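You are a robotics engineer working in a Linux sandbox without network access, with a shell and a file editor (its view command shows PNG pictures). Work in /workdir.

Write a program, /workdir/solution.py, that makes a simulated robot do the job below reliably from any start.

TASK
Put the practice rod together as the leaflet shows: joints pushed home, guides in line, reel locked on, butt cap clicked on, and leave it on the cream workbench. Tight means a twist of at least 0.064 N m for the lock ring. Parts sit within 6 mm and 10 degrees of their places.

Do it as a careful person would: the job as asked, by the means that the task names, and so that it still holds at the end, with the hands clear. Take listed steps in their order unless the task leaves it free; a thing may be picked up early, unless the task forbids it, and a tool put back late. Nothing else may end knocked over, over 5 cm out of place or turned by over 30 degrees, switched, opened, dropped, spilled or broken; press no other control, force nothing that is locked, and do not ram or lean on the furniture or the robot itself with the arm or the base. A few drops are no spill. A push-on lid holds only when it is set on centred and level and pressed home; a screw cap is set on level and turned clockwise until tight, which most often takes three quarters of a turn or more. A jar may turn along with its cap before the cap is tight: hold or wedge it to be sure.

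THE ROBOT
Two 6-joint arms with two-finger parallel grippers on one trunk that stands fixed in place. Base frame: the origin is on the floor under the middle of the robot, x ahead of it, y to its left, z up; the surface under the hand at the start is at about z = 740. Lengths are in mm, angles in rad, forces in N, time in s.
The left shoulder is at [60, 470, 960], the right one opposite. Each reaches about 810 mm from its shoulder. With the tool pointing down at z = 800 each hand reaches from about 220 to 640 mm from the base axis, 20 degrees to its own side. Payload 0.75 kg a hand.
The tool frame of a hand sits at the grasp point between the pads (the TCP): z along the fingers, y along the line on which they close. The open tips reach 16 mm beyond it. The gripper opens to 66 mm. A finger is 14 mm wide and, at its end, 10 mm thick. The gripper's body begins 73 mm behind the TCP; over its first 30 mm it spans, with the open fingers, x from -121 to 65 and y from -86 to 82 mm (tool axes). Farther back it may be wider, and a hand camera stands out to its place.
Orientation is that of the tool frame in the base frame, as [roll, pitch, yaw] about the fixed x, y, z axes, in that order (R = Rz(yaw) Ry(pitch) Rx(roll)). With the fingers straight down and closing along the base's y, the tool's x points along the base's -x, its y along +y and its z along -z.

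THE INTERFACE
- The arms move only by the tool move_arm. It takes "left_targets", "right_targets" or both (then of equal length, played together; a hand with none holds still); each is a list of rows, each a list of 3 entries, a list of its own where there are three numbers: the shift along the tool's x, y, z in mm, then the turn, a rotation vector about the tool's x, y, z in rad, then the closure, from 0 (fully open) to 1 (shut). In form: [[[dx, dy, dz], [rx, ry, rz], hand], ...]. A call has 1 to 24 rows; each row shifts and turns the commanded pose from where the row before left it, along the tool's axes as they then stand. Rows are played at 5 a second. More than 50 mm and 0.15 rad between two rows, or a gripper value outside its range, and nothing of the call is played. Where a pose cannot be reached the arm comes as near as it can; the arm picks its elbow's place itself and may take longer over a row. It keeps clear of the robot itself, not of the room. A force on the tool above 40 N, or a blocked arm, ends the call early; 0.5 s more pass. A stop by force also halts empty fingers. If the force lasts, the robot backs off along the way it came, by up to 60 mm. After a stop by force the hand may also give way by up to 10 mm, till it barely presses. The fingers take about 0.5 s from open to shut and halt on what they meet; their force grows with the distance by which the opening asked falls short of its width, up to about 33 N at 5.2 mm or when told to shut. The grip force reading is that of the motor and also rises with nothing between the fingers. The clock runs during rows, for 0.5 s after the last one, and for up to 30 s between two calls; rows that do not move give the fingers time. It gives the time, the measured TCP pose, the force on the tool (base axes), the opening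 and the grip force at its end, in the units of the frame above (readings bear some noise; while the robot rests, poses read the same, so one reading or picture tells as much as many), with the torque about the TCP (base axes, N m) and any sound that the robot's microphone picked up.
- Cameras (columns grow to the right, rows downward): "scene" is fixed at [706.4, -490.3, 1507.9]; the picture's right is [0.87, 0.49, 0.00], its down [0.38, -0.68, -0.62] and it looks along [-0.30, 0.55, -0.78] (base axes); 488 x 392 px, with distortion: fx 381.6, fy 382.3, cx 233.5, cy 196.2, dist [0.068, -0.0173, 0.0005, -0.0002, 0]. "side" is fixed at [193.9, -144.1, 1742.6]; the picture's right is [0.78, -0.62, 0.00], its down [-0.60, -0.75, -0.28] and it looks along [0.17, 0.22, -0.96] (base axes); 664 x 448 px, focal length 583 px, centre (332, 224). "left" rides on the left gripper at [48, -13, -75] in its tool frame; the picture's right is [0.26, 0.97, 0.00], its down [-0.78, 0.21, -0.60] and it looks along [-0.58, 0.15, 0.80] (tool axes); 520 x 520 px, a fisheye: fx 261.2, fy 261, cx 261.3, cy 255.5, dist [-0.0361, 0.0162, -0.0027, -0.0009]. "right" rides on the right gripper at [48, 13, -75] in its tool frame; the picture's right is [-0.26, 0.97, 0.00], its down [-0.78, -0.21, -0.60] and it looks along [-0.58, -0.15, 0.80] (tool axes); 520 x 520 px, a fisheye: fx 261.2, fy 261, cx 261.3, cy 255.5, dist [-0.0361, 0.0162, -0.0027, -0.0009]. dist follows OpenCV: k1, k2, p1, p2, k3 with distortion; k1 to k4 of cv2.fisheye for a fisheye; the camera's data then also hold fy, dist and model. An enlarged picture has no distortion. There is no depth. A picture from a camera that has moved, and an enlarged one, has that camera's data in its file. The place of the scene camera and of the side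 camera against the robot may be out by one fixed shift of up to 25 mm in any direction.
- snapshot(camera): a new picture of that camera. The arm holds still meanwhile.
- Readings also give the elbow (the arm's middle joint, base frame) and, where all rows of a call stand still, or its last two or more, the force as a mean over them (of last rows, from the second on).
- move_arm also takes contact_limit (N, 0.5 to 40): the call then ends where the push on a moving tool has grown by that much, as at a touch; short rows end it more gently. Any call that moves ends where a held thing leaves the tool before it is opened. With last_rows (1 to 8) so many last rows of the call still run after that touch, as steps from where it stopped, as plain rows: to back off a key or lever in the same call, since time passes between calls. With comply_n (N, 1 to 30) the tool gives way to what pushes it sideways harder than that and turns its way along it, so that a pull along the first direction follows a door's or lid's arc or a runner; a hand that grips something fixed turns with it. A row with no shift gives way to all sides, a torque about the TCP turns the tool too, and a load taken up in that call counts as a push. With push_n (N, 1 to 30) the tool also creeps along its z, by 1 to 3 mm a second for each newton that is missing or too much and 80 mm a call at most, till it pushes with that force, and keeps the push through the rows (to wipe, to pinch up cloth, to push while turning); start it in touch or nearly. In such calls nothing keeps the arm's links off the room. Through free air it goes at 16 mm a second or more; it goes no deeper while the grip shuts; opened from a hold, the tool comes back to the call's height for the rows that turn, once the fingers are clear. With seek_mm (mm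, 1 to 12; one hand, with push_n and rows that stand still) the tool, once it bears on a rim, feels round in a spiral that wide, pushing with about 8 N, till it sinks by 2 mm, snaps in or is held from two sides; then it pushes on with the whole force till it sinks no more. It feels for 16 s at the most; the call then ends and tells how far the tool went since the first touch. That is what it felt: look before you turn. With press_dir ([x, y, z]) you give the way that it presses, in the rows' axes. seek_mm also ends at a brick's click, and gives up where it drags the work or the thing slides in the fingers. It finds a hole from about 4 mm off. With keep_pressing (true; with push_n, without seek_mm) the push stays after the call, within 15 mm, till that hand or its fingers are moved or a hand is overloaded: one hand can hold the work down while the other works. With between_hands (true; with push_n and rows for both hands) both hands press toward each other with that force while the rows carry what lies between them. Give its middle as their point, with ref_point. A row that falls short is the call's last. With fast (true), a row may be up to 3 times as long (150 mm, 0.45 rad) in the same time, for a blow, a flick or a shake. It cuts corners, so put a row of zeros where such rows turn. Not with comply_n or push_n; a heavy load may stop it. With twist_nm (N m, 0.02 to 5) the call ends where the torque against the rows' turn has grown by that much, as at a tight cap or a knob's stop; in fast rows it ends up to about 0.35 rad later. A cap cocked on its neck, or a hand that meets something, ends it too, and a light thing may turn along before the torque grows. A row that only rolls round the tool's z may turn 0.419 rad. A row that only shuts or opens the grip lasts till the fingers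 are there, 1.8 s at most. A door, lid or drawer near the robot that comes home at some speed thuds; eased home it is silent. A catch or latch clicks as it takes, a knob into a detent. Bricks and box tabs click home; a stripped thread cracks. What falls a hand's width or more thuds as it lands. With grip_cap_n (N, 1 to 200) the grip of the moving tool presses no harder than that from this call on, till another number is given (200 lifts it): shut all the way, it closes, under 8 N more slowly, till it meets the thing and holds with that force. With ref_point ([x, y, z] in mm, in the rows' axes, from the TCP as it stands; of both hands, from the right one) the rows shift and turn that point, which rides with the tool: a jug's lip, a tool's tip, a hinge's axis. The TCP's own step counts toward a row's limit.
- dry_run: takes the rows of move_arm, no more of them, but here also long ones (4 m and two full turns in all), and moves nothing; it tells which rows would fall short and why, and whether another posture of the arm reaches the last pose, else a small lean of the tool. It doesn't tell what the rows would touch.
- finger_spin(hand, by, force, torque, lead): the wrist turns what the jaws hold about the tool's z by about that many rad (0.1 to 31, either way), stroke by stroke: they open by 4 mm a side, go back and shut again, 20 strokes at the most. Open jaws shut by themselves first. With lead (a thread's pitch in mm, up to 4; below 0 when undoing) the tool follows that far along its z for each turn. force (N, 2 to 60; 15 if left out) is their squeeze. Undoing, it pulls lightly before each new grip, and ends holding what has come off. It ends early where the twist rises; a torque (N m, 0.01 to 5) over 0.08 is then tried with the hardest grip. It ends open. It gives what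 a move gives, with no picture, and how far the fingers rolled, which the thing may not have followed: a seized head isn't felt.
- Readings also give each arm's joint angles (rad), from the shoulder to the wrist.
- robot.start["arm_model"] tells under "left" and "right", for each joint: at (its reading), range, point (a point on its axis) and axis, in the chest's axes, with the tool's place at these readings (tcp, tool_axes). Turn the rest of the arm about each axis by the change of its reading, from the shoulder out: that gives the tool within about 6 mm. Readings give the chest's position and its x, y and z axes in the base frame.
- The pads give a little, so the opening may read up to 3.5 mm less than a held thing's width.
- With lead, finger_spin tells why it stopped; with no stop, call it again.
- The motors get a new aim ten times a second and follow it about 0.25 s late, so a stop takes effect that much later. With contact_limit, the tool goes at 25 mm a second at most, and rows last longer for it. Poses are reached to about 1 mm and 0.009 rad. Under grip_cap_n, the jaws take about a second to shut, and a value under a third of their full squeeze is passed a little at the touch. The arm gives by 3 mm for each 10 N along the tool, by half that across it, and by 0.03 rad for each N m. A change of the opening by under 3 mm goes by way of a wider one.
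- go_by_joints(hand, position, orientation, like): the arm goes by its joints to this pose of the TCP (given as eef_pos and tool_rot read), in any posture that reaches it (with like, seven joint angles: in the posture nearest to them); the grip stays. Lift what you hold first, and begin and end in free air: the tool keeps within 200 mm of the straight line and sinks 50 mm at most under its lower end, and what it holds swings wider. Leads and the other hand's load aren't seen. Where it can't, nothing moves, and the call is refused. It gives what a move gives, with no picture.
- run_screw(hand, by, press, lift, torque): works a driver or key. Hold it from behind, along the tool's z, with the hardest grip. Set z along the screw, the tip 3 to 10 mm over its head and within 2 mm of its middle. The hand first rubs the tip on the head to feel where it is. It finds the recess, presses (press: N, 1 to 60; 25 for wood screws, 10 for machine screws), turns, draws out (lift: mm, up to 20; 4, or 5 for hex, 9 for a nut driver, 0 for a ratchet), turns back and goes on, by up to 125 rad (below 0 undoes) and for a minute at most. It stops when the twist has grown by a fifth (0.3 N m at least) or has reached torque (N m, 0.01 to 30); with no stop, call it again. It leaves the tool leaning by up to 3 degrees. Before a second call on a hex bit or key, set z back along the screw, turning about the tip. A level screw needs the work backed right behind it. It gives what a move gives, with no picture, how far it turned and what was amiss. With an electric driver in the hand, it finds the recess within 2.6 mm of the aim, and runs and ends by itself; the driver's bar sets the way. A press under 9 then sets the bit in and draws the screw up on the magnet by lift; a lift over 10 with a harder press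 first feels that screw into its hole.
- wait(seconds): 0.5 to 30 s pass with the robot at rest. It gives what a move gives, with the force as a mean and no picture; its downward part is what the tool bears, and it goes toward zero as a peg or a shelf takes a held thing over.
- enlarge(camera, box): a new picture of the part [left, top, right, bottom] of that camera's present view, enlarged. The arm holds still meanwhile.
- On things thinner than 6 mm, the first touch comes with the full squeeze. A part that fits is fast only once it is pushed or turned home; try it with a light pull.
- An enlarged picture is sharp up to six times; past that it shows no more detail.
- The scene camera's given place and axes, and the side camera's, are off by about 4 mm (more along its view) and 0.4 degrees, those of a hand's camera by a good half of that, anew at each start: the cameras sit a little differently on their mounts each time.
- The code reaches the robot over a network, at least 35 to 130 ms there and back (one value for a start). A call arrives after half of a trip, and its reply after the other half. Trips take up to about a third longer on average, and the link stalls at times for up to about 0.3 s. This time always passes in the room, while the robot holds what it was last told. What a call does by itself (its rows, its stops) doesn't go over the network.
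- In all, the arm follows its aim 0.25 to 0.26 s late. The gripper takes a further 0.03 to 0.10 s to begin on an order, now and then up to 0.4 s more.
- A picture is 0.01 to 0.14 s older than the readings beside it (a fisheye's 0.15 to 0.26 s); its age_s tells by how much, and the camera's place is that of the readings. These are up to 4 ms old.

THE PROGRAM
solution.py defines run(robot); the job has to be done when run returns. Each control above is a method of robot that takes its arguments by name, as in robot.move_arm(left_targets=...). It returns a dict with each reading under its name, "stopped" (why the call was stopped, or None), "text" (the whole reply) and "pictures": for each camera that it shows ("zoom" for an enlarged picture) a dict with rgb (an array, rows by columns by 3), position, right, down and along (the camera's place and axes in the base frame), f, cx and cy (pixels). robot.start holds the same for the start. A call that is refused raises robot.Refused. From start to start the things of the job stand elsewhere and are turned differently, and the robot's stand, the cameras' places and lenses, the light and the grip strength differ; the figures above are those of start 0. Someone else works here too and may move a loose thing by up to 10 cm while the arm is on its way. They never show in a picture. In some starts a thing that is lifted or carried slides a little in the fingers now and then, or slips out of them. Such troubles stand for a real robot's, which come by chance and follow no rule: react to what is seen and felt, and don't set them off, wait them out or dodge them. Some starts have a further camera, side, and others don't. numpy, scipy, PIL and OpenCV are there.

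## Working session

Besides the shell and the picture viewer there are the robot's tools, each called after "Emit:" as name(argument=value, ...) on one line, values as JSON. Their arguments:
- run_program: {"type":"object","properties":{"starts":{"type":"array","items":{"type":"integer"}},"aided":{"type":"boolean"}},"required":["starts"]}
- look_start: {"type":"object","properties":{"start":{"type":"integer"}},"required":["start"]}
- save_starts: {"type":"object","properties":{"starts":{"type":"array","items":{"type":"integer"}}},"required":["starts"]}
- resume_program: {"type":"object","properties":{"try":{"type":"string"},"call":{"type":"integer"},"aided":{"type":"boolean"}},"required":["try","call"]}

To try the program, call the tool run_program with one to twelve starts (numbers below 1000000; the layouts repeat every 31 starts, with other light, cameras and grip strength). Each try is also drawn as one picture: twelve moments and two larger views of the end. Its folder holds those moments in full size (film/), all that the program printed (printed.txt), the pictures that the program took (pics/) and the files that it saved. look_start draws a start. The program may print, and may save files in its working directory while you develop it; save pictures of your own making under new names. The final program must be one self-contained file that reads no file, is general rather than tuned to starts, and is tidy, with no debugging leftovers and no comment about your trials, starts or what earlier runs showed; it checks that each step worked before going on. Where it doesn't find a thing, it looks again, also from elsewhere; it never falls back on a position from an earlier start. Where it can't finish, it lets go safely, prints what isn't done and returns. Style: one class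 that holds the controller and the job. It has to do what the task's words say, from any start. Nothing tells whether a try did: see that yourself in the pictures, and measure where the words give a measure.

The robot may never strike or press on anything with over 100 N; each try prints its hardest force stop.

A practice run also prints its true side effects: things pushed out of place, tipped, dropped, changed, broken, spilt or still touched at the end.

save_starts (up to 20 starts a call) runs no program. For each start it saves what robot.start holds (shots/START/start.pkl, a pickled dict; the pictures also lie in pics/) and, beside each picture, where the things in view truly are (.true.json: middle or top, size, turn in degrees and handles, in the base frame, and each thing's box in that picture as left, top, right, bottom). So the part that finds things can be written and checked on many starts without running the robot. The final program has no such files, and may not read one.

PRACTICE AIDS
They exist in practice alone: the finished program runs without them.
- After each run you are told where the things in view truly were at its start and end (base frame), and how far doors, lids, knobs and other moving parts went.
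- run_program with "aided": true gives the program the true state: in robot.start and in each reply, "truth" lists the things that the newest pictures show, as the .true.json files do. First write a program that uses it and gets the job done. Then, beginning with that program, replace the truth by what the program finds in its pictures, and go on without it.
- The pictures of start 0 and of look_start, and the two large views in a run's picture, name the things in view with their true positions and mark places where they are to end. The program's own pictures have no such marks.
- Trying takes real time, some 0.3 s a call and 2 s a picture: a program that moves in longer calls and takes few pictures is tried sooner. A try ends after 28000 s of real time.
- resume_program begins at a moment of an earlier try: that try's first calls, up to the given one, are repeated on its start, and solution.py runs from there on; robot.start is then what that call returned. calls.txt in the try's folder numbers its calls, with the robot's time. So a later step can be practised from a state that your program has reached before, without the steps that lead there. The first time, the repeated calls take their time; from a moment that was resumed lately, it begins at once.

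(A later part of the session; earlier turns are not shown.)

```bash
cd /workdir; cat src/g_job.py
```

```text
    # ------------------------------------------------------------ holding

    def carried(self, hand):
        return self.tool(hand) @ self.held[hand].H

    def grip_frame(self, hand):
        """The axes about which a held part can slide and swing between the pads."""
        T = self.tool(hand)
        x = (self.carried(hand) if self.held[hand].name in ORDER else T)[:3, 0]
        return pose(axes_xz(x, T[:3, 2]), at(T, PAD))

    def play_in_grip(self, hand):
        """By how much a held part usually shifts and turns along the axes of the grip."""
        return np.array((1, 0.4, 1.5, 0.1, 2, 0.5) if self.held[hand].name in ORDER else (1, 0.4, 1, 0.7, 1.5, 0.7))

    def holds(self, hand):
        """Sees how a part lies in the fingers now, and tells whether it does. Empty fingers are noted as such."""
        part = self.held[hand]
        if self.width[hand] < 0.8:
            self.held[hand], self.search_near = None, self.tool(hand)[:2, 3]
            return False
        part.H = centred(part.name, part.H)
        view, shape = self.look(hand), self.shape(part.name)
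        found = fit(view, shape, self.carried(hand), self.grip_frame(hand), (2, 0.8, 2, 2, 2, 0.7), self.screens(),
                    widths=(1, 2.2, 4, 8), enough=0.75)
        H = inv(self.tool(hand)) @ found.T
        off = at(H, CORE.get(part.name, grip_place(H) * X)) - PAD
        log('hold', hand, part.name, found.merit, found.colour, int(found.count), 'at', at(inv(H), PAD), 'off', off, 'dir', H[:3, 0], 'g', grip_roll(H) / DEG, 'w', self.width[hand], view=view, shape=shape, T=found.T)
        if found.merit < MERIT[part.name] - 0.17 or abs(off[1]) > 8 or norm(off) > 18 or self.width[hand] < 0.6 * part.width - 1:
            return False
        part.H = H
        return True

    def check_hold(self, hand):
        name = self.held[hand].name
        if not self.holds(hand):
            raise Setback(f'the {name} part has slipped in the {hand} hand')

    def take(self, hand, name, T):
        """Shuts the fingers on a part that stands at T."""
        H = inv(self.tool(hand)) @ T
        log('   before closing', at(inv(H), PAD), 'g', grip_roll(H) / DEG)
        self.grip(hand, 0, 4)
        if self.width[hand] < 0.8:
            raise Setback(f'the {hand} hand missed the {name} part')
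        self.held[hand] = Bag(name=name, H=centred(name, H), width=self.width[hand])

    def withdraw(self):
        """Takes the working hand back by the way out that was noted; if it holds nothing, it opens first."""
        (hand, *shifts), self.way_out = self.way_out, None
        if not self.held[hand] and self.closure[hand] == 1:
            self.grip(hand, min(66, self.width[hand] + 26))
        for d in shifts:
            self.nudge(hand, d, step=6 if self.held[hand] else 12)

    def let_go(self, hand):
        """Leaves what a hand holds on the bench."""
        self.held[hand], self.way_out = None, (hand, 75 * Z)
        self.withdraw()

    def part_with(self, hand):
        """While both hands hold the rod, takes the strain out of the arms and lets one hand go."""
        self.held[hand], self.way_out = None, (hand, -55 * self.tool(hand)[:3, 2])
        self.relax(*HANDS)
        self.withdraw()

    def clutter(self, name):
        """Balls that cover what lies on the bench, but for one part."""
        return np.vstack([at4(T, BULK[other]) for other, T in self.place.items() if other != name])

    def best_grip(self, hand, name, T, carrying=False):
        """The best way for a hand to pick a part up at T, with its cost; for carrying it far, a leaning one."""
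        back, clutter, best = max(self.room.back, T[0, 3] + 50), self.clutter(name), Bag(cost=np.inf)
        for cost, grip in grips(name, name in self.strays):
            G = grip(T)
            if all(posture(hand, shift(0, 0, up) @ G, 0.06) is not None for up in (0, 90)):
                B = at4(G, hand_balls(hand, OPENING[name]))
                cost += 5 * max(0, (B[:, 3] - leaflet_clearance(B, back)).max()) - 100 * carrying * norm(G[:2, 2])
                if name in self.strays or name in FITTINGS:
                    cost += 3 * max(0, -apart(B, clutter))
                best = Bag(cost=cost, grip=grip) if cost < best.cost else best
        return best

    def pick(self, hand, name):
        """Lifts a part off the bench."""
        T = self.place[name]
        best = self.best_grip(hand, name, T, name in FITTINGS and hand != PICKER[name])
        if best.cost == np.inf:
            del self.place[name]
            raise Setback(f'the {name} part is out of reach')
        grip = best.grip
        core = CORE.get(name, grip_place(inv(grip(T)) @ T) * X)
        turns = np.array({'reel': (1, 12, 1), 'ring': (0.01, 1, 1), 'cap': (0.01, 1, 1)}.get(name, (4, 1.5, 1.5)))
        log('PICK', hand, name, T[:3, 3], 'cost', float(best.cost), 'z', grip(T)[:3, 2])
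        self.closure[hand] = 0.0
        self.travel(hand, self.reach(hand, shift(0, 0, 72) @ grip(T), 1))
        T = self.see(hand, name, T, (5, 5, 5, *turns), T @ shift(core))
        self.closure[hand], self.way_out = 1 - OPENING[name] / 66, (hand, 65 * Z)
        self.move({hand: shift(0, 0, 34 if name == 'reel' else 22) @ grip(T)}, step=10)
        for attempt in range(3):
            T = self.place[name] = self.see(hand, name, T, (2, 2, 2, *turns / 2.5), T @ shift(core))
            off = (grip(T) - self.tool(hand))[:3, 3]
            log('   off', off)
            if abs(off[:2] @ self.tool(hand)[:2, 1]) < (1 if name == 'reel' else 3):
                break
            self.nudge(hand, 0.8 * off * [1, 1, 0], step=4)
        self.move({hand: shift(0, 0, off[2]) @ self.planned(hand) if name == 'reel' else grip(T)}, step=6)
        self.search_near = at(self.place.pop(name), core)[:2]
        self.take(hand, name, T)
        self.way_out = None
        self.nudge(hand, 25 * Z, step=8, rest=0)
        self.nudge(hand, 65 * Z)
        if not self.holds(hand):
            if self.held[hand]:
                self.nudge(hand, -84 * Z, step=10)
                self.let_go(hand)
            raise Setback(f'the {name} part has slipped in the {hand} hand')

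    def free_place(self, hand):
        """A pose on the bench for what a hand holds: clear of all else, and where it is easily picked up again."""
        part, room = self.held[hand], self.room
        load, clutter = at4(inv(part.H), self.load(hand)), self.clutter(part.name)
        length, middle = np.ptp(load[:, 0]), (load[:, 0].max() + load[:, 0].min()) / 2
        if part.name in ORDER:
            roll, height = grip_roll(part.H), 13 + 3 * ('reel' in self.fitted)
            roll += np.clip(np.copysign(np.pi / 2, roll) - roll, -0.5, 0.5)
            lie = pose(turn(1, -0.012 * (length > BUTT)) @ axes_xz(X, -Z) @ turn(0, -roll), (-middle, 0, height))
        else:
            lie = shift(0, 0, lying(part.name)[0]) @ lying(part.name)[1][0]
        sway, places = min(np.pi, (450 / max(length, 1)) ** 2), []
        low, high = (room.edge + 30, room.right + length / 2, -sway), (600, room.left - length / 2, sway)
        for (x, y, yaw), end in product(self.dice.uniform(low, high, (2500, 3)), (-1, 1)):
            T = pose(turn(2, yaw + end * np.pi / 2), (x, y, BENCH)) @ lie
            G = T @ inv(part.H)
            if all(posture(hand, shift(0, 0, up) @ G, 0.08) is not None for up in (0, 95)):
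                B, body = at4(T, load), at4(G, hand_balls(hand, OPENING[part.name]))
                inside = np.min([B[:, 0] - room.edge - 15, room.back - 30 - B[:, 0], room.left - B[:, 1], B[:, 1] - room.right] - B[:, 3])
                free = min(45, inside + 12, apart(B, clutter), 30 + apart(body, clutter), 30 + room_clearance(body[8:], room))
                places.append(Bag(T=T, cost=-3 * free + self.dice.random()))
        if not places:
            raise Setback(f'there is no place to put the {part.name} part')
        places = sorted(places, key=lambda place: place.cost)[:120]
        for place in places if self.next_part() else ():
            place.cost += min(200, self.best_grip(PICKER[part.name], part.name, place.T).cost)
        log('free place', *[(round(p.cost), p.T[:3, 3].round(), p.T[:2, 0]) for p in sorted(places, key=lambda place: place.cost)[:1]], len(places))
        return min(places, key=lambda place: place.cost).T

    def put_down(self, hand):
        """Lays what a hand holds on a free place of the bench, and sees that it lies there."""
        part, T = self.held[hand], self.free_place(hand)
        above = shift(0, 0, 95) @ spin(0.04 * np.cross(Z, T[:3, 0]) * (part.name in self.rod), T[:3, 3]) @ T
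        self.make_way(OTHER[hand], at4(T @ inv(part.H), self.load(hand)))
        if len(self.rod) > 3 and part.name in self.rod:
            self.park(OTHER[hand], STOW)
        self.travel(hand, self.reach(hand, above @ inv(part.H), 1))
        self.way_out = hand, 60 * Z
        for up in (32, -3):
            if not self.holds(hand) and not self.held[hand]:
                raise Setback(f'the {part.name} part has slipped out of the {hand} hand')
            self.move({hand: shift(0, 0, up) @ T @ inv(part.H)}, step=6, swing=0.02)
        state(self, 'down', [hand])
        self.relax(hand)
        self.nudge(hand, 1.5 * Z)
        state(self, 'eased', [hand])
        self.holds(hand)
        T, self.search_near = self.tool(hand) @ part.H, self.tool(hand)[:2, 3]
        self.strays.add(part.name)
        self.let_go(hand)
        spread = (4, 4, 4, 10, 1.5, 1.5) if part.name in ORDER else (3, 3, 3, 1.5, 1.5, 1.5)
        self.place[part.name] = self.see(hand, part.name, T, spread, T @ shift(CORE.get(part.name, 100 * X)))
        self.laid_down = not self.next_part()

    def hand_over(self, giver, wanted):
        """The other hand takes the upright rod, as near to a wanted grip as the giver's hand allows."""
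        taker, part, name = OTHER[giver], self.held[giver], wanted.name
        onward = shift(PITCH * (ORDER.index(name) - ORDER.index(part.name)), 0, 0)
        taken = grip_place(part.H @ onward)
        s = taken + np.copysign(max(55, abs(wanted.s - taken)), wanted.s - taken)
        if abs(wanted.s - taken) < 40:
            if len(self.rod) < 3:
                return self.put_down(giver)
            s = taken - 60
        roll = aside(wanted.roll, grip_roll(part.H), 105 * DEG * (abs(s - taken) < 140))
        log('OVER', taker, name, float(s), roll / DEG)

        def grip_at(T, u):
            return grasp(T, s, T[:3, :3] @ turn(0, roll + wanted.play * u) @ Z, wanted.side, (10 + 5 * wanted.side) * DEG)

        def scene(u):
            G, H = grip_at(np.eye(4), u), inv(part.H @ onward)
            close = apart(*[at4(T, hand_balls(h, 20))[8:] for h, T in ((giver, H), (taker, G))])
            return {giver: [H, H @ shift(0, 0, -60), H], taker: [G @ shift(0, 0, -45), G]}, u * u + (max(0, 15 - close) / 3) ** 2

        staged = self.stage(scene, (s + taken) / 2, -Z)
        self.travel(giver, staged[giver])
        self.check_hold(giver)
        self.closure[taker] = 1 - (50 if name == 'butt' else 40) / 66
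        T, u = self.carried(giver) @ onward, staged['u']
        self.travel(taker, self.reach(taker, grip_at(T, u) @ shift(0, 0, -45), np.sign(staged[taker][4])), False)
        T = self.see(taker, name, T, (4, 4, 4, 3, 2, 2), T @ shift(s, 0, 0))
        self.way_out = taker, -45 * self.tool(taker)[:3, 2]
        self.move({taker: grip_at(T, u) @ shift(0, 0, -16)}, step=8)
        T = self.see(taker, name, T, (2, 2, 2, 2, 1, 1), T @ shift(s, 0, 0))
        self.move({taker: grip_at(T, u)}, step=5)
        self.take(taker, name, T)
        self.part_with(giver)
        self.check_hold(taker)

    # ------------------------------------------------------------ joining

    def relate(self, holder, points, doubt, eyes=HANDS):
        """Sees two held parts together, and learns by what skew the worker's pose differs from its reading."""
        worker = OTHER[holder]
        skew = {holder: np.eye(4), worker: self.skew}
        shape = {h: self.shape(self.held[h].name, 0, ['ring']) for h in HANDS}
        place = {h: skew[h] @ self.carried(h) for h in HANDS}
        frame = {h: skew[h] @ self.grip_frame(h) for h in HANDS}
        points = np.vstack([at(place[holder], points[0]), at(place[worker], points[1])])
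        views = {h: self.look(h, at(inv(skew[h]), points)) for h in eyes}
        for h in eyes:
            views[h].T = skew[h] @ views[h].T
        around = [(skew[h] @ self.tool(h), fingers(self.width[h])) for h in HANDS]
        around += [(place[holder] @ SEATED, SHAPES['reel'])] * ('reel' in self.fitted)
        screens = {h: around + [(place[OTHER[h]], shape[OTHER[h]])] for h in HANDS}
        slide = {h: nudger(frame[h], np.multiply(self.play_in_grip(h), h in eyes)) for h in HANDS}
        T = {**place, **{h: fit(views[h], shape[h], place[h], frame[h], 0.7 * self.play_in_grip(h), screens[h], 1.2, (1, 3)).T
                         for h in eyes}}

        def sighting(eye, h):
            def poses(z):
                z = np.pad(z, ((0, 0), (0, 18 - z.shape[1])))
                M = slide[h](z[:, 6:12] if h == holder else z[:, 12:]) @ T[h]
                return M if h == eye else arm(z[:, :6]) @ M if h == worker else inv(arm(z[:, :6])) @ M

            return views[eye], shape[h], poses, screens[h]

        own, other, tried = [sighting(h, h) for h in eyes], [sighting(h, OTHER[h]) for h in eyes], []
        for wider in (0, 1, 3, 6):
            arm = nudger(shift(points.mean(0)), np.array([1, 1, 1, 0.4, 0.4, 0.4]) * doubt * max(1, wider))
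            z, found = polish(own + other, np.r_[hunt(other, 1.2) if wider else np.zeros(6), np.zeros(12)], 1.2)
            met = [f.edges * (f.count > 8) for f in found]
            tried.append(Bag(merit=np.mean(met) - 0.004 * wider, least=min(met), found=found, skew=arm(z[None, :6])[0]))
            if wider and best_fit(tried).least > 0.75:
                break
        best = best_fit(tried)
        log('relate', np.array([f.edges for f in best.found]), [int(f.count) for f in best.found], np.array([t.merit for t in tried]))
        for i, h in enumerate(eyes): log(view=views[h], shape=shape[h], T=best.found[i].T, more=[(shape[OTHER[h]], best.found[i + len(eyes)].T)])
        if best.least < 0.4 or best.merit < 0.62:
            raise Setback('the two parts are not seen together')
        self.skew = best.skew @ self.skew
        for h, f in zip(eyes, best.found):
            self.held[h].H = inv(skew[h] @ self.tool(h)) @ f.T
            views[h].T = best.skew @ views[h].T if h == worker else views[h].T
        return views

    def relation(self, holder):
        """The pose of the worker's part in the frame of the holder's."""
        return inv(self.carried(holder)) @ self.skew @ self.carried(OTHER[holder])

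    def sight_joint(self, holder, doubt=1):
        """Sees how spigot and ferrule stand to each other, with the roll taken from the dots."""
        worker = OTHER[holder]
        views = self.relate(holder, ([168 * X], [34 * X]), doubt)
        for h, s, T, slide in ((holder, 173.4, self.carried(holder), 2), (worker, 29.8, self.skew @ self.carried(worker), 6)):
            part = self.held[h]
            dots = (find_dot(views[eye], part.name, T, s, slide) for eye in (holder, worker))
            dot = next((dot for dot in dots if dot is not None), None)
            if dot is not None:
                part.H, part.dotted = part.H @ pose(turn(0, dot[1])), True
                if abs(dot[1]) > 20 * DEG:
                    raise Setback(f'the {part.name} part has rolled in the {h} hand')
                if h == worker and T[:3, 0] @ (T[:3, 3] - at(self.carried(holder), 190 * X)) < 0:
                    self.skew = shift(dot[0] * T[:3, 0]) @ self.skew
        M = self.relation(holder)
        log('   joint', M[:3, 3] - LENGTH * X, rotvec(M[:3, :3]) / DEG)
        return M

    def aimed(self, holder, goal, share=1.0):
        """The worker's pose that takes its part, by a share of the way, to `goal` in the frame of the holder's part."""
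        A, M = inv(self.skew) @ self.carried(holder), self.relation(holder)
        return A @ between(M, goal, share) @ inv(M) @ inv(A) @ self.planned(OTHER[holder])

    def onward(self, holder, d):
        """The worker's planned pose, shifted by d in the axes of the holder's part."""
        return shift((inv(self.skew) @ self.carried(holder))[:3, :3] @ d) @ self.planned(OTHER[holder])

    def line_up(self, holder, goal, run_up, sight, doubt, tip=0):
        """Brings the worker's part to `goal`, till `sight()` finds it there within `doubt` (mm and degrees).

        Friction makes a joint's place depend on its way there, so each joint always comes from the side
        from which it comes on the stroke that follows: from `run_up`.
        """
        worker, sides = OTHER[holder], None
        for attempt in range(10):
            G = self.aimed(holder, goal, 0.75 if attempt else 1)
            q = self.reach(worker, G)
            back = self.reach(worker, self.onward(holder, run_up) @ inv(self.planned(worker)) @ G) - q
            sides = np.sign(back) if sides is None else sides
            self.move({worker: q + sides * np.maximum(abs(back), 0.012)}, step=8, rest=0)
            self.move({worker: q}, step=5)
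            error = gap(goal @ shift(tip, 0, 0), sight() @ shift(tip, 0, 0)) * [1, 1, 1, 1 / DEG, 1 / DEG, 1 / DEG]
            if norm(error / doubt) < 1 + 0.08 * attempt:
                return
        raise Setback(f'the {self.held[worker].name} part does not come into line')

    def approach(self, holder, staged, waiting, near, *way_out):
        """Takes the holder to its stage, and the worker by way of a waiting pose till its part is at `near`.

        The poses and the shifts of the way out are in the frame of the holder's part.
        """
        worker = OTHER[holder]
        self.travel(holder, staged[holder])
        self.check_hold(holder)
        self.travel(worker, self.reach(worker, self.carried(holder) @ waiting, np.sign(staged[worker][4])), False)
        if self.held[worker]:
            self.check_hold(worker)
        self.skew, self.way_out = np.eye(4), (worker, *[self.carried(holder)[:3, :3] @ d for d in way_out])
        self.move({worker: self.carried(holder) @ near @ inv(self.held[worker].H if self.held[worker] else GRIP)}, step=8)

    def join(self, holder):
        """Pushes the spigot of the worker's part home in the ferrule of the holder's, dots in line."""
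        worker = OTHER[holder]
        a, b = self.held[holder], self.held[worker]
        poses = {holder: [inv(a.H), inv(a.H) @ shift(0, 0, -70), shift(6, 0, 0) @ inv(a.H)],
                 worker: [shift(LENGTH + 45, 0, 0) @ inv(b.H), shift(PITCH - 12, 0, 0) @ inv(b.H)]}
        self.approach(holder, self.stage(lambda u: (poses, u * u), LENGTH, -Z), poses[worker][0], shift(LENGTH + 11, 0, 0), 45 * X)
        a.dotted = b.dotted = False
        self.sight_joint(holder, 4)

        def in_line(s):
            return pose(turn(0, -0.6 * self.twist), s * X)

        for attempt in range(4):
            self.line_up(holder, in_line(LENGTH + 4.5), 13 * X, lambda: self.sight_joint(holder), (4, 1.3, 1.3, 4, 3, 3))
            if b.name == 'butt' and not b.dotted:
                sides = [unit(at(inv(self.carried(worker)), self.eye(h)[:3, 3])[1:]) for h in HANDS]
                b.H = b.H @ pose(turn(0, np.arctan2(*np.sum(sides, 0) * [1, -1])))
                raise Setback('the dot of the butt part is turned away from both cameras')
            if not (a.dotted and b.dotted):
                raise Setback(f'the dots of the {a.name} and {b.name} parts are not both seen')
            before = self.plan[worker]
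            self.move({worker: self.onward(holder, (LENGTH - 7 - self.relation(holder)[0, 3]) * X)}, step=3)
            M = self.sight_joint(holder)
            if norm(M[1:3, 3]) < 1.5 and M[0, 3] < LENGTH - 2.5:
                break
            log('MISSED')
            self.move({worker: before}, step=5)
            self.sight_joint(holder, 1.5)
        else:
            raise Setback(f'the {b.name} spigot does not find its ferrule')
        clicks = self.clicks
        for depth in (14, 15.5, 17, 17.5):
            self.move({worker: self.aimed(holder, in_line(LENGTH - depth), 0.9)}, step=3)
            if abs(gap(self.sight_joint(holder), in_line(0))[3]) < 2.2 * DEG:
                break
        for extra in (8, 12, 16, 20):
            home = self.onward(holder, (PITCH - extra - self.relation(holder)[0, 3]) * X)
            self.move({worker: home, holder: shift(0.4 * extra * self.carried(holder)[:3, 0]) @ self.planned(holder)}, step=4)
            state(self, 'pushed')
            self.relax(holder, worker)
            M = self.sight_joint(holder, 1.5)
            roll = rotvec(M[:3, :3])[0]
            if max(abs(roll), abs(self.twist + roll)) > 7 * DEG:
                raise Setback(f'the dots of the {a.name} and {b.name} parts are out of line')
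            if M[0, 3] < PITCH + (1 if self.clicks > clicks else -0.15):
                self.rod.append(b.name)
                self.twist += roll
                return self.part_with(holder)
        raise Setback(f'the {b.name} spigot does not go home')
```

```bash
cd /workdir; cat src/h_fit.py src/i_plan.py; cat dev/dbg.py
```

```text
    # ------------------------------------------------------ reel, ring, cap

    def sight_reel(self, doubt=1):
        self.relate('left', ([150 * X, 250 * X + 80 * Z], [-TOE * X, TOE * X]), doubt)
        M = self.relation('left')
        log('   reel', gap(SEATED, M) * S6, 'toe', at(M, -TOE * X) - at(SEATED, -TOE * X))
        return M

    def fit_reel(self):
        """Lays the reel's foot on the seat of the upright rod, and slides its toe under the hood till it clicks."""
        butt, reel = self.held['left'], self.held['right']
        poses = {'left': [inv(butt.H)],
                 'right': [shift(20, 0, 35) @ SEATED @ inv(reel.H), shift(-15, 0, -5) @ SEATED @ inv(reel.H),
                           SEATED @ inv(reel.H) @ shift(0, 0, -70)]}
        self.approach('left', self.stage(lambda u: (poses, u * u), 190, -Z), poses['right'][0], shift(16, 0, 12) @ SEATED,
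                      14 * X + 2 * Z, 6 * X + 25 * Z)
        self.sight_reel(4)
        for sideways in (1.5, 2.1, 0.8, 1.5, -0.2, 2.8):
            self.line_up('left', shift(9, sideways, 1) @ SEATED, 13 * X + 3 * Z, self.sight_reel, (4, 0.8, 1.5, 2.5, 1.5, 3), -TOE)
            before, clicks = self.plan['right'], self.clicks
            self.move({'right': self.onward('left', (SEATED[0, 3] - self.relation('left')[0, 3]) * X - 3 * Z)}, step=3)
            for push in range(8):
                short = 0 if self.clicks > clicks else self.sight_reel(1.3)[0, 3] - SEATED[0, 3]
                if self.clicks > clicks or push > 1 and short > 5:
                    break
                self.move({'right': self.onward('left', -5 * X - Z * (push < 1))}, step=3)
            if self.clicks > clicks or short < 0.5:
                self.fitted['reel'] = SEATED
                return self.part_with('right')
            log('REEL BLOCKED')
            self.move({'right': before}, step=5)
            self.sight_reel(1.5)
        raise Setback('the reel does not click under the hood')

    def sight_end(self, doubt=1):
        self.relate('left', ([200 * X, BUTT * X, *(LOCKED * X + AROUND)], AROUND), doubt, ['right'])
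        M = self.relation('left')
        log('   end', M[:3, 3], 'dir', M[1:3, 0] / DEG)
        return M

    def coaxial(self, s):
        """The right hand's ring or cap on the rod's axis, its mouth at s, rolled as it is."""
        return pose(axes_xz(X, self.relation('left')[:3, 2]), s * X)

    def face_end(self, name):
        """Brings the right hand, with the ring or the cap or empty, in front of the butt's end."""
        butt, H = self.held['left'], self.held['right'].H if self.held['right'] else GRIP

        def scene(u):
            stops = ((325, H), (245, H), (240, GRIP if name == 'ring' else H))
            return {'left': [inv(butt.H)], 'right': [pose(turn(0, 2 * u), s * X) @ inv(M) for s, M in stops]}, 0

        staged = self.stage(scene, 230, unit([0, -1, -0.3]))
        self.approach('left', staged, scene(staged['u'])[0]['right'][0], pose(turn(0, 2 * staged['u']), 300 * X), 60 * X)

    def thread_on(self, name):
        """Leads the ring or the cap over the end of the butt."""
        self.face_end(name)
        self.sight_end(4)
        for attempt in range(4):
            self.line_up('left', self.coaxial(BUTT + 6), 13 * X, self.sight_end, (4, 1.2, 1.2, 90, 2.5, 2.5))
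            before = self.plan['right']
            self.move({'right': self.onward('left', (BUTT - 10 - self.relation('left')[0, 3]) * X)}, step=3)
            M = self.sight_end()
            if M[0, 3] < BUTT - 3.5 and norm(M[1:3, 3]) < 3:
                return
            log('END MISSED')
            self.move({'right': before}, step=5)
            self.sight_end(1.5)
        raise Setback(f'the {name} does not go over the end of the butt')

    def roll(self, hand, by, step, **options):
        """Rolls a hand about its own axis. Tells whether that was stopped."""
        count = int(np.ceil(abs(by) / step))
        row = [[0, 0, 0], [0, 0, by / count], self.closure[hand]]
        self.note(self.robot.move_arm(**{hand + '_targets': [row] * count}, **options))
        self.aim[hand], self.plan[hand] = (q + by * np.eye(6)[5] for q in (self.aim[hand], self.plan[hand]))
        log('   roll', by, self.joints[hand][5], bool(self.reply['stopped']), 'Mz %.3f' % (self.reply[hand + '_moment'] @ self.tool(hand)[:3, 2]))
        if self.reply['stopped']:
            self.aim[hand][5], self.plan[hand][5] = self.joints[hand][5], self.angles(hand)[5]
        return bool(self.reply['stopped'])

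    def sight_ring(self, doubt=1):
        """Sees how far the ring has run down the thread, and where the rod stands from the right hand."""
        T, ring, seat = inv(self.skew) @ self.carried('left'), self.fitted['ring'], SHAPES['butt'][:1]
        frame, screens = T @ ring, self.screens() + [(T @ SEATED, SHAPES['reel'])]
        view, shape = self.look('right', at(frame, np.vstack([AROUND, 35 * X, -45 * X]))), seat + placed(SHAPES['ring'], ring)
        seen = fit(view, shape, T, frame, np.array([2.5, 2.5, 2.5, 0.01, 1.5, 1.5]) * doubt, screens, 1.2, (1, 2, 4), 0.85)
        if seen.merit < 0.62:
            log('   ring?', seen.merit, view=view, shape=shape, T=seen.T)
            raise Setback('the ring is not seen on the rod')
        moved, slid = nudger(seen.T @ ring, (1, 1, 1, 0.01, 0.5, 0.5)), nudger(np.eye(4), (1.5, 0, 0, 0, 0, 0))
        z, found = polish([(view, seat, lambda z: moved(z[:, :6]) @ seen.T, screens + [(seen.T @ ring, SHAPES['ring'])]),
                           (view, SHAPES['ring'], lambda z: moved(z[:, :6]) @ seen.T @ ring @ slid(z[:, [6] * 6]),
                            screens + [(seen.T, seat)])], np.zeros(7), 1.2)
        self.skew = self.carried('left') @ inv(found[0].T)
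        self.fitted['ring'] = shift(np.clip(ring[0, 3] + 1.5 * z[6], LOCKED - 0.5, THREAD + 1), 0, 0)
        log('   ring', ring[0, 3], ring[0, 3] + 1.5 * z[6], seen.merit, found[0].edges, found[1].edges, view=view, shape=seat, T=found[0].T, more=[(SHAPES['ring'], found[1].T)])
        return found[1].T

    def face_ring(self, distance=0, doubt=1):
        """Brings the right wrist in line with the ring on the rod."""
        for attempt in range(5):
            ring, tool = self.sight_ring(1 if attempt else doubt), self.tool('right')
            goal = pose(axes_xz(ring[:3, 0], -tool[:3, 0]), at(ring, distance * X)) @ inv(GRIP)
            off = gap(tool, goal)
            log('   off', off * S6)
            if norm(off[:3]) > 2 or norm(off[3:]) > 4 * DEG:
                self.move({'right': between(tool, goal, 0.85) @ inv(tool) @ self.planned('right')}, step=5, swing=0.05)
            if norm(off[:3]) < 4 and norm(off[3:]) < 6 * DEG:
                return
        raise Setback('the right hand does not come in line with the ring')

    def regrip_ring(self):
        """Rolls the open fingers back, and takes the ring anew."""
        self.face_ring()
        self.roll('right', -2.5 - self.plan['right'][5], 0.4)
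        self.face_ring()
        self.grip('right', 0, 4)

    def turn_ring(self, by, step):
        """Turns the ring on. Tells whether the twist grew, or the rod began to turn along."""
        before, butt = self.joints['right'][5], self.held['left']
        stiff = self.roll('right', by, step, twist_nm=0.1)
        self.fitted['ring'] = shift(max(LOCKED, self.fitted['ring'][0, 3] - LEAD * (self.joints['right'][5] - before)), 0, 0)
        H = butt.H
        self.check_hold('left')
        along = wrap(grip_roll(H) - grip_roll(butt.H))
        butt.H = H @ pose(turn(0, along))
        return stiff or abs(along) > 0.3 * min(by, 1)

    def release_ring(self):
        self.grip('right', 44, 4)
        if abs(self.aim['right'] - self.joints['right'])[5] > 0.04:
            self.aim['right'][5], self.plan['right'][5] = self.joints['right'][5], self.angles('right')[5]

    def fit_ring(self):
        """Sets the ring on the thread of the reel seat, and tightens it."""
        self.thread_on('ring')
        for s in (258, THREAD - 2, THREAD - 5):
            self.move({'right': self.aimed('left', self.coaxial(s), 0.9)}, step=4)
            seen = self.sight_end()[0, 3]
            if seen < THREAD + 1.2:
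                break
        if seen > THREAD + 4:
            raise Setback('the ring does not reach the thread')
        self.move({'right': self.aimed('left', shift(-3, 0, 0) @ self.relation('left') @ pose(turn(0, -0.5)))}, step=4)
        self.held['right'], self.fitted['ring'] = None, shift(THREAD, 0, 0)
        self.release_ring()
        self.tighten_ring()

    def return_to_ring(self):
        self.closure['right'] = 1 - OPENING['ring'] / 66
        self.face_end('ring')
        self.face_ring(38, 2)
        self.tighten_ring()

    def tighten_ring(self):
        """Screws the ring over the heel of the reel's foot, till the wrist twice feels it tight."""
        stiff = False
        for stroke in range(14):
            self.regrip_ring()
            left = (self.fitted['ring'][0, 3] - LOCKED) / LEAD
            again = stiff and left < 6.5
            if again:
                stiff = self.turn_ring(0.6, 0.025)
            else:
                stiff = self.turn_ring(4.8, 0.2) if left > 6.5 else any(self.turn_ring(0.9, 0.1) for _ in range(6))
            self.release_ring()
            if again and stiff:
                self.fitted['ring'], self.locked = shift(LOCKED, 0, 0), True
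                return self.withdraw()
        raise Setback('the lock ring does not get tight')

    def fit_cap(self):
        """Presses the cap on till it clicks."""
        self.thread_on('cap')
        clicks = self.clicks
        for push in range(9):
            counter = shift(2 * self.carried('left')[:3, 0]) @ self.planned('left')
            self.move({'right': self.onward('left', -4 * X), 'left': counter}, step=3)
            if self.clicks > clicks:
                self.fitted['cap'] = shift(CAPPED, 0, 0)
                return self.part_with('right')
            if norm(self.sight_end(1.5)[1:3, 3]) > 3.5:
                break
        raise Setback('the cap does not click on')

    # ------------------------------------------------------------ the job

    def missing(self):
        return [name for name in (*ORDER, *FITTINGS) if name not in self.rod and name not in self.fitted]

    def next_part(self):
        return 'ring' if 'ring' in self.fitted and not self.locked else next(iter(self.missing()), None)

    def holder(self):
        return next((h for h in HANDS if self.held[h] and self.held[h].name in self.rod), None)

    def has(self, wanted):
        """Whether the rod is held about as wanted."""
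        part = self.held[wanted.hand]
        return bool(part and part.name == wanted.name and part.H[0, 0] * wanted.side > 0
                    and abs(grip_place(part.H) - wanted.s) < (18 if part.name == 'butt' else 11)
                    and abs(wrap(grip_roll(part.H) - wanted.roll)) < 20 * DEG + 1.5 * wanted.play)

    def step(self):
        """Does the next thing that the job needs, from however things stand."""
        if not self.calibrated:
            return self.calibrate()
        name, last, holder = self.next_part(), self.rod[-1], self.holder()
        wanted, spare = HOLDS[last][::1 if name else -1]
        ready, passed = self.has(wanted) and not self.start_afresh, wanted if holder == spare.hand else spare
        for hand, part in self.held.items():
            if part and hand != holder:
                if not ready or part.name != name or name in ORDER and grip_place(part.H) > 95:
                    return self.put_down(hand)
                return self.join(holder) if name in ORDER else getattr(self, 'fit_' + name)()
        lost = [part for part in [last] * (not holder) + self.missing() if part not in self.place]
        if lost:
            return self.find(lost)
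        for part in self.missing():
            if self.best_grip(PICKER[part], part, self.place[part]).cost > 190:
                if holder != OTHER[PICKER[part]]:
                    return self.pick(OTHER[PICKER[part]], part)
                if part == name:
                    return self.hand_over(holder, passed)
        if not holder:
            costs = {h: self.best_grip(h, last, self.place[last]).cost + 200 * (h != PICKER[last]) for h in HANDS}
            return self.pick(min(costs, key=costs.get), last)
        if not ready:
            self.start_afresh = False
            return self.hand_over(holder, passed)
        if not name:
            return self.put_down(holder)
        return self.return_to_ring() if name in self.fitted else self.pick(OTHER[holder], name)

    def regroup(self):
        """After a setback: parts the hands, and sees what they still hold. What cannot be made out is put down."""
        if self.way_out:
            self.withdraw()
        for hand in HANDS:
            if self.held[hand] and not self.holds(hand) and self.held[hand]:
                self.park(hand)
                if not self.holds(hand) and self.held[hand]:
                    self.put_down(hand)

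    def clear_hands(self):
        """Puts down whatever is still held, and parks the arms."""
        for hand in sorted(HANDS, key=lambda h: h == self.holder()):
            if self.held[hand]:
                self.put_down(hand)
        for hand in HANDS:
            self.park(hand, STOW)

    def attempt(self, action):
        """Does something after getting over the last setback, if there was one. Tells whether it went well."""
        try:
            if self.setback:
                self.regroup()
            self.setback = None
            action()
        except (Setback, self.robot.Refused, ValueError, cv2.error) as trouble:
            self.setback, self.failures = str(trouble), self.failures + 1
            self.start_afresh = self.failures % 4 == 0
            log('SETBACK', self.failures, trouble, trace(trouble))
        return not self.setback

    def build(self):
        for _ in range(150):
            if self.laid_down or self.failures > 14:
                break
            before = self.calibrated, self.next_part()
            self.attempt(self.step)
            if before != (self.calibrated, self.next_part()):
                self.failures, self.start_afresh = 0, False
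                log('DONE', before[1], self.robot.n)
        reason = self.setback
        cleared = any(self.attempt(self.clear_hands) for _ in range(4))
        undone = [f'the {name} part is not fitted' for name in self.missing()] + [what for what, done in (
            ('the lock ring is not tight', self.locked), ('the rod is not laid on the bench', self.laid_down),
            ('the hands are not clear', cleared)) if not done]
        print(f'Not done: {"; ".join(undone)}. Last trouble: {reason}.' if undone else 'The rod is put together and lies on the bench.')


def run(robot):
    RodBuilder(robot).build()


import pickle, os
np.set_printoptions(precision=2,suppress=True,linewidth=200)
S6=np.array([1,1,1,1/DEG,1/DEG,1/DEG]); _N=[0]; ME=[None]
def _draw(view,shape,T,screens=(),step=2.,im=None,col=(255,0,255)):
    if im is None: im=view.rgb.astype(np.uint8).copy()
    e,k=marks(view,shape,T,screens,step)
    for u in project(view,at(T,e[:,:3])): cv2.circle(im,tuple(int(round(x*16)) for x in u),12,col,-1,cv2.LINE_AA,4)
    return im
def dump(n,o): pickle.dump(o,open(n+'.pkl','wb'))
def log(*a,view=None,shape=None,T=None,more=(),quiet=False):
    t=''
    if view is not None:
        im=view.rgb.astype(np.uint8).copy()
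        for sh,TT in ([(shape,T)] if shape is not None else [])+list(more): im=_draw(view,sh,TT,ME[0].screens() if ME[0] else (),im=im)
        _N[0]+=1; t='[%d]'%_N[0]; cv2.imwrite('d%03d.jpg'%_N[0],im[...,::-1],[1,92])
        pickle.dump(dict(rgb=view.rgb.astype(np.uint8),T=view.T,model=view.model,dist=view.dist,f=view.f,c=view.c,fitT=T,more=[m[1] for m in more],tag=a[:3],
                         tools={h:ME[0].tool(h) for h in HANDS},width=dict(ME[0].width)),open('d%03d.pkl'%_N[0],'wb'))
    if not a: return
    with open('log.txt','a') as f: print('%6.1f'%ME[0].reply['clock'],t,*[('%.2f'%x if isinstance(x,(float,np.floating)) else x) for x in a],file=f)
SLOT={'yellow':(-68,1,'R'),'blue':(-34,1,'D'),'red':(0,1,'L'),'white':(34,-1,'L'),'green':(68,-1,'R')}
def slot(n):
    v,d,g=SLOT[n]; x=X*d; left=np.cross(Z,-x); z={'L':left,'R':-left,'D':-Z}[g]
    return pose(axes_xz(x,z),[-100*d,v,0])
def restT(t): return pose(rot(Z*np.radians(t['yaw'])),[*t['centre'][:2],764])
def TR(r): return {t['name']:t for t in r['truth']}
def state(b,tag,hs=HANDS):
    r=b.reply
    for h in hs: log(tag,h,'p',b.tool(h)[:3,3],'lag',(b.aim[h]-b.joints[h])*1e3,'F',r[h+'_force'],'w',r[h+'_width'],r[h+'_grasp_force'],r['stopped'] or '',r.get('sound',''))
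def overview(b,cam='side',P=(380,0,900),half=110):
    v=make_view(b.lens[cam]); u=project(v,np.array(P,float)); H,W=v.rgb.shape[:2]; hh=half*H/W
    u=np.clip(u,[half,hh],[W-half,H-hh])
    p=b.robot.enlarge(camera=cam,box=[float(x) for x in(u[0]-half,u[1]-hh,u[0]+half,u[1]+hh)])['pictures']['zoom']; log('overview',view=make_view(p))
import base64, zlib
class Count:
    def __init__(s,r,n=0): s.r=r; s.n=n; s.start=r.start; s.Refused=r.Refused
    def __getattr__(s,k):
        f=getattr(s.r,k)
        def g(**kw):
            s.n+=1; o=f(**kw)
            with open('texts.txt','a') as t: print(s.n,k,{a:b for a,b in kw.items() if 'targets' not in a},'\n'.join(l for l in o['text'].split('\n') if not l.startswith(('left_','right_','chest','truth')))[:400].replace('\n',' | '),file=t)
            return o
        return g
def ckpt(b,name,**extra):
    d={k:v for k,v in b.__dict__.items() if k not in('robot','reply','lens')}
    d['reply0']={k:v for k,v in b.reply.items() if k not in('pictures','truth')}
    d['lens']={c:{**p,'rgb':np.zeros_like(p['rgb'])} for c,p in b.lens.items()}
    open(f'ck_{name}_{b.robot.n}.b64','w').write(base64.b64encode(zlib.compress(pickle.dumps((d,extra,b.robot.n)))).decode()); log('CKPT',name,b.robot.n)
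def keep(b,name,*extra):
    d={k:v for k,v in b.__dict__.items() if k not in('robot','reply','lens')}
    pickle.dump((d,extra),open(f'{name}_{b.robot.n}.pkl','wb'))
def begin(robot):
    if CK:
        d,extra,n=pickle.loads(zlib.decompress(base64.b64decode(CK)))
        b=RodBuilder.__new__(RodBuilder); b.__dict__.update(d); b.__dict__.setdefault('fitted',{}); b.robot=Count(robot,n); b.room.edge=b.t0['cream workbench']['top'][0]-340 if hasattr(b,'t0') and not hasattr(b.room,'edge') else b.room.edge; b.reply=b.__dict__.get('reply0',{'clock':0}); ('left_width' in robot.start) and b.note(robot.start); ME[0]=b; b.__dict__.setdefault('plan',{h:b.angles(h) for h in HANDS}); return b,Bag(**extra)
    b=RodBuilder(Count(robot)); ME[0]=b; return b,None
_W={}
def watch(b):
    r=b.reply
    for h in HANDS:
        if b.held[h] and b.closure[h]==1:
            w,f=r[h+'_width'],r[h+'_grasp_force']
            if f<14: log('TROUBLE',h,b.held[h].name,'w',w,'f',f)
    if 'heard' in r['text']: log('SOUND',r.get('heard'),[l for l in r['text'].split('\n') if 'heard' in l])
def trace(e):
    import traceback
    return ' < '.join(f'{f.name}' for f in traceback.extract_tb(e.__traceback__)[::-1][:5]) if isinstance(e,Setback) else traceback.format_exc()
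def run(robot):
    import traceback
    b=RodBuilder(Count(robot)); ME[0]=b
    try: main(b) if 'main' in globals() else b.build()
    except Exception as e:
        log('CRASH',traceback.format_exc()); print('CRASH',repr(e)[:100])
        if 'Fake' in type(robot).__name__: raise
```

```bash
cd /workdir; cp -r src bak/src_ctx8; grep -n -E "SETBACK|DONE|PICK|OVER" runs/043_start48/log.txt | cut -c1-220
```

```text
52: 126.9  DONE yellow 37
109: 176.6  PICK left reel [402.37 155.71 762.79] cost -20.00 z [-0.5   0.06 -0.87]
128: 221.6  PICK left ring [579.19 197.31 739.85] cost -20.00 z [ 0.5  -0.   -0.87]
147: 266.8  PICK left red [335.85 443.2  764.  ] cost 0.00 z [ 0.  0. -1.]
157: 282.5  OVER right red 155.00 197.00
168: 310.1  PICK left yellow [277.47 408.33 764.  ] cost 0.00 z [-0.19  0.32 -0.93]
212: 374.0  DONE yellow 190
213: 374.0  OVER right yellow 155.00 156.00
226: 396.8  PICK left green [496.78 306.35 764.  ] cost 0.00 z [ 0.18 -0.29 -0.94]
266: 467.5  DONE green 241
267: 467.5  OVER right green 155.00 134.00
278: 490.8  PICK left blue [306.66 425.76 764.  ] cost 0.00 z [-0.18  0.29 -0.94]
326: 565.7  DONE blue 298
327: 565.7  OVER right blue 155.00 200.00
340: 591.5  PICK left white [467.59 288.92 764.  ] cost 0.00 z [ 0.18 -0.29 -0.94]
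380: 652.6  DONE white 346
381: 652.6  OVER right blue 60.00 197.00
394: 673.5  OVER left white 155.00 190.00
407: 716.8  PICK right butt [539.96 122.36 762.45] cost 135.00 z [ 0.23  0.25 -0.94]
422: 798.0  SETBACK 1 stopped in row 7 (right hand): the force on the tool passed its limit at 45 N (the readings are from after the stop); the commanded pose is now the measured one play < move < put_down < step < attem
430: 833.6  SETBACK 2 stopped in row 7 (right hand): the force on the tool passed its limit at 48 N (the readings are from after the stop); the commanded pose is now the measured one play < move < put_down < step < attem
438: 885.5  SETBACK 3 stopped in row 7 (right hand): the force on the tool passed its limit at 48 N (the readings are from after the stop); the commanded pose is now the measured one play < move < put_down < step < attem
446: 937.4  SETBACK 4 stopped in row 7 (right hand): the force on the tool passed its limit at 49 N (the readings are from after the stop); the commanded pose is now the measured one play < move < put_down < step < attem
458: 982.5  OVER right blue 60.00 -163.00
469:1011.9  OVER left white 155.00 190.00
480:1032.7  PICK right butt [ 413.56 -452.27  755.12] cost 0.00 z [-0.1  -0.33 -0.94]
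526:1120.6  DONE butt 509
527:1120.6  OVER left butt 135.00 315.00
540:1150.8  PICK right reel [317.67  66.62 760.27] cost 0.00 z [ 0.  0. -1.]
560:1190.6  SETBACK 1 an arm fell short play < move < travel < approach < fit_reel
581:1256.9  DONE reel 570
582:1256.9  PICK right ring [275.91 -99.05 743.62] cost 0.00 z [ 0.  0. -1.]
700:1518.1  DONE ring 702
701:1518.1  PICK right cap [402.05 -38.4  739.09] cost 0.00 z [ 0.  0. -1.]
715:1536.5  SETBACK 1 stopped in row 1 (right hand): the force on the tool passed its limit at 40 N (the readings are from after the stop); the commanded pose is now the measured one play < grip < take < pick < step
722:1544.6  PICK right cap [402.87 -37.02 740.1 ] cost 0.00 z [ 0.  0. -1.]
757:1600.0  DONE cap 752
758:1600.0  OVER right butt 80.00 90.00
774:1654.8  SETBACK 1 an arm fell short play < move < travel < park < put_down
```

```bash
cd /workdir; grep -n -E "SETBACK|DONE|PICK|OVER|TROUBLE" runs/043_start66/log.txt | cut -c1-200 | tail -75
```

```text
158: 292.4  PICK left green [448.49 196.2  764.  ] cost 0.00 z [-0.05 -0.34 -0.94]
198: 357.8  DONE green 168
199: 357.8  OVER right green 155.00 134.00
212: 378.0  PICK left blue [375.34 408.45 764.  ] cost 0.00 z [ 0.05  0.34 -0.94]
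256: 448.4  DONE blue 221
257: 448.4  OVER right blue 155.00 200.00
268: 471.8  PICK left white [414.82 200.93 764.  ] cost 0.00 z [-0.05 -0.34 -0.94]
308: 536.2  DONE white 270
309: 536.2  OVER right blue 60.00 197.00
322: 559.2  OVER left white 155.00 190.00
335: 613.2  PICK right butt [552.5  -16.15 760.32] cost 0.00 z [ 0.02  0.32 -0.95]
353: 674.3  SETBACK 1 the butt part has rolled in the right hand sight_joint < join < step < attempt
386: 721.9  DONE butt 349
387: 721.9  OVER left butt 135.00 315.00
398: 761.3  PICK right reel [400.44  16.37 760.77] cost 0.00 z [ 0.  0. -1.]
438: 891.3  DONE reel 418
439: 891.3  PICK right ring [ 401.46 -104.32  737.46] cost 0.00 z [ 0.  0. -1.]
470: 973.7  SETBACK 1 the ring does not reach the thread fit_ring < step < attempt
563:1174.1  SETBACK 2 the butt part has slipped in the left hand check_hold < turn_ring < <genexpr> < tighten_ring < fit_ring
569:1182.2  PICK left butt [529.23 181.25 753.49] cost 5.00 z [ 0.21  0.28 -0.94]
577:1208.4  OVER right butt 10.77 354.60
581:1219.5  SETBACK 3 stopped in row 24 (left hand): the held thing left the tool; the commanded pose is now the measured one play < move < travel < hand_over < step
586:1225.8  PICK left butt [556.15 184.59 753.94] cost 130.00 z [ 0.19 -0.24 -0.95]
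594:1251.8  OVER right butt 54.18 360.10
598:1263.1  SETBACK 4 stopped in row 5 (left hand): the held thing left the tool; the commanded pose is now the measured one play < move < travel < hand_over < step
603:1268.3  PICK left butt [547.74 218.75 751.71] cost 0.00 z [ 0.11  0.32 -0.94]
613:1300.3  OVER right butt 14.49 349.12
624:1337.0  OVER left butt 135.00 245.52
637:1381.0  OVER right butt 80.00 90.00
648:1424.4  OVER left butt 135.00 315.00
696:1585.1  SETBACK 5 the ring is not seen on the rod sight_ring < face_ring < regrip_ring < tighten_ring < return_to_ring
770:1735.7  SETBACK 6 the butt part has slipped in the left hand check_hold < turn_ring < <genexpr> < tighten_ring < return_to_ring
776:1745.8  PICK right butt [487.07 171.33 752.85] cost 125.00 z [ 0.11  0.24 -0.96]
786:1776.9  SETBACK 7 stopped in row 5 (right hand): the force on the tool passed its limit at 40 N (the readings are from after the stop); the commanded pose is now the measured one play < move < pic
787:1779.0  PICK right butt [487.1  171.14 752.72] cost 125.00 z [ 0.11  0.25 -0.96]
795:1793.1  OVER left butt 90.20 315.00
806:1835.1  OVER right butt 41.59 90.00
819:1858.3  OVER left butt 135.00 315.00
873:2001.2  SETBACK 8 the ring is not seen on the rod sight_ring < face_ring < regrip_ring < tighten_ring < return_to_ring
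875:2004.3  OVER right butt 80.00 90.00
883:2035.2  SETBACK 9 the butt part is not where it was see < hand_over < step < attempt
913:2113.0  DONE ring 911
914:2113.0  PICK right cap [ 327.5  -198.59  736.52] cost 0.00 z [ 0.  0. -1.]
942:2166.9  DONE cap 940
943:2166.9  OVER right butt 80.00 90.00
953:2195.2  SETBACK 1 the butt part is not where it was see < hand_over < step < attempt
955:2195.2  OVER right butt 80.00 90.00
963:2218.3  SETBACK 2 the butt part is not where it was see < hand_over < step < attempt
965:2218.3  OVER right butt 80.00 90.00
975:2238.5  SETBACK 3 the butt part is not where it was see < hand_over < step < attempt
977:2238.5  OVER right butt 80.00 90.00
987:2259.4  SETBACK 4 the butt part is not where it was see < hand_over < step < attempt
989:2259.4  OVER right butt 80.00 90.00
999:2280.5  SETBACK 5 the butt part is not where it was see < hand_over < step < attempt
1001:2280.5  OVER right butt 80.00 90.00
1011:2302.5  SETBACK 6 the butt part is not where it was see < hand_over < step < attempt
1013:2302.5  OVER right butt 80.00 90.00
1021:2324.3  SETBACK 7 the butt part is not where it was see < hand_over < step < attempt
1023:2324.3  OVER right butt 80.00 90.00
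1031:2345.6  SETBACK 8 the butt part is not where it was see < hand_over < step < attempt
1033:2345.6  OVER right butt 80.00 90.00
1043:2370.0  SETBACK 9 the butt part is not where it was see < hand_over < step < attempt
1045:2370.0  OVER right butt 80.00 90.00
1055:2392.3  SETBACK 10 the butt part is not where it was see < hand_over < step < attempt
1057:2392.3  OVER right butt 80.00 90.00
1065:2410.4  SETBACK 11 the butt part is not where it was see < hand_over < step < attempt
1067:2410.4  OVER right butt 80.00 90.00
1075:2431.5  SETBACK 12 the butt part is not where it was see < hand_over < step < attempt
1077:2431.5  OVER right butt 80.00 90.00
1087:2453.8  SETBACK 13 the butt part is not where it was see < hand_over < step < attempt
1089:2453.8  OVER right butt 80.00 90.00
1099:2477.9  SETBACK 14 the butt part is not where it was see < hand_over < step < attempt
1101:2477.9  OVER right butt 80.00 90.00
1111:2501.3  SETBACK 15 the butt part is not where it was see < hand_over < step < attempt
1121:2564.6  SETBACK 16 an arm fell short play < move < travel < put_down < clear_hands
```

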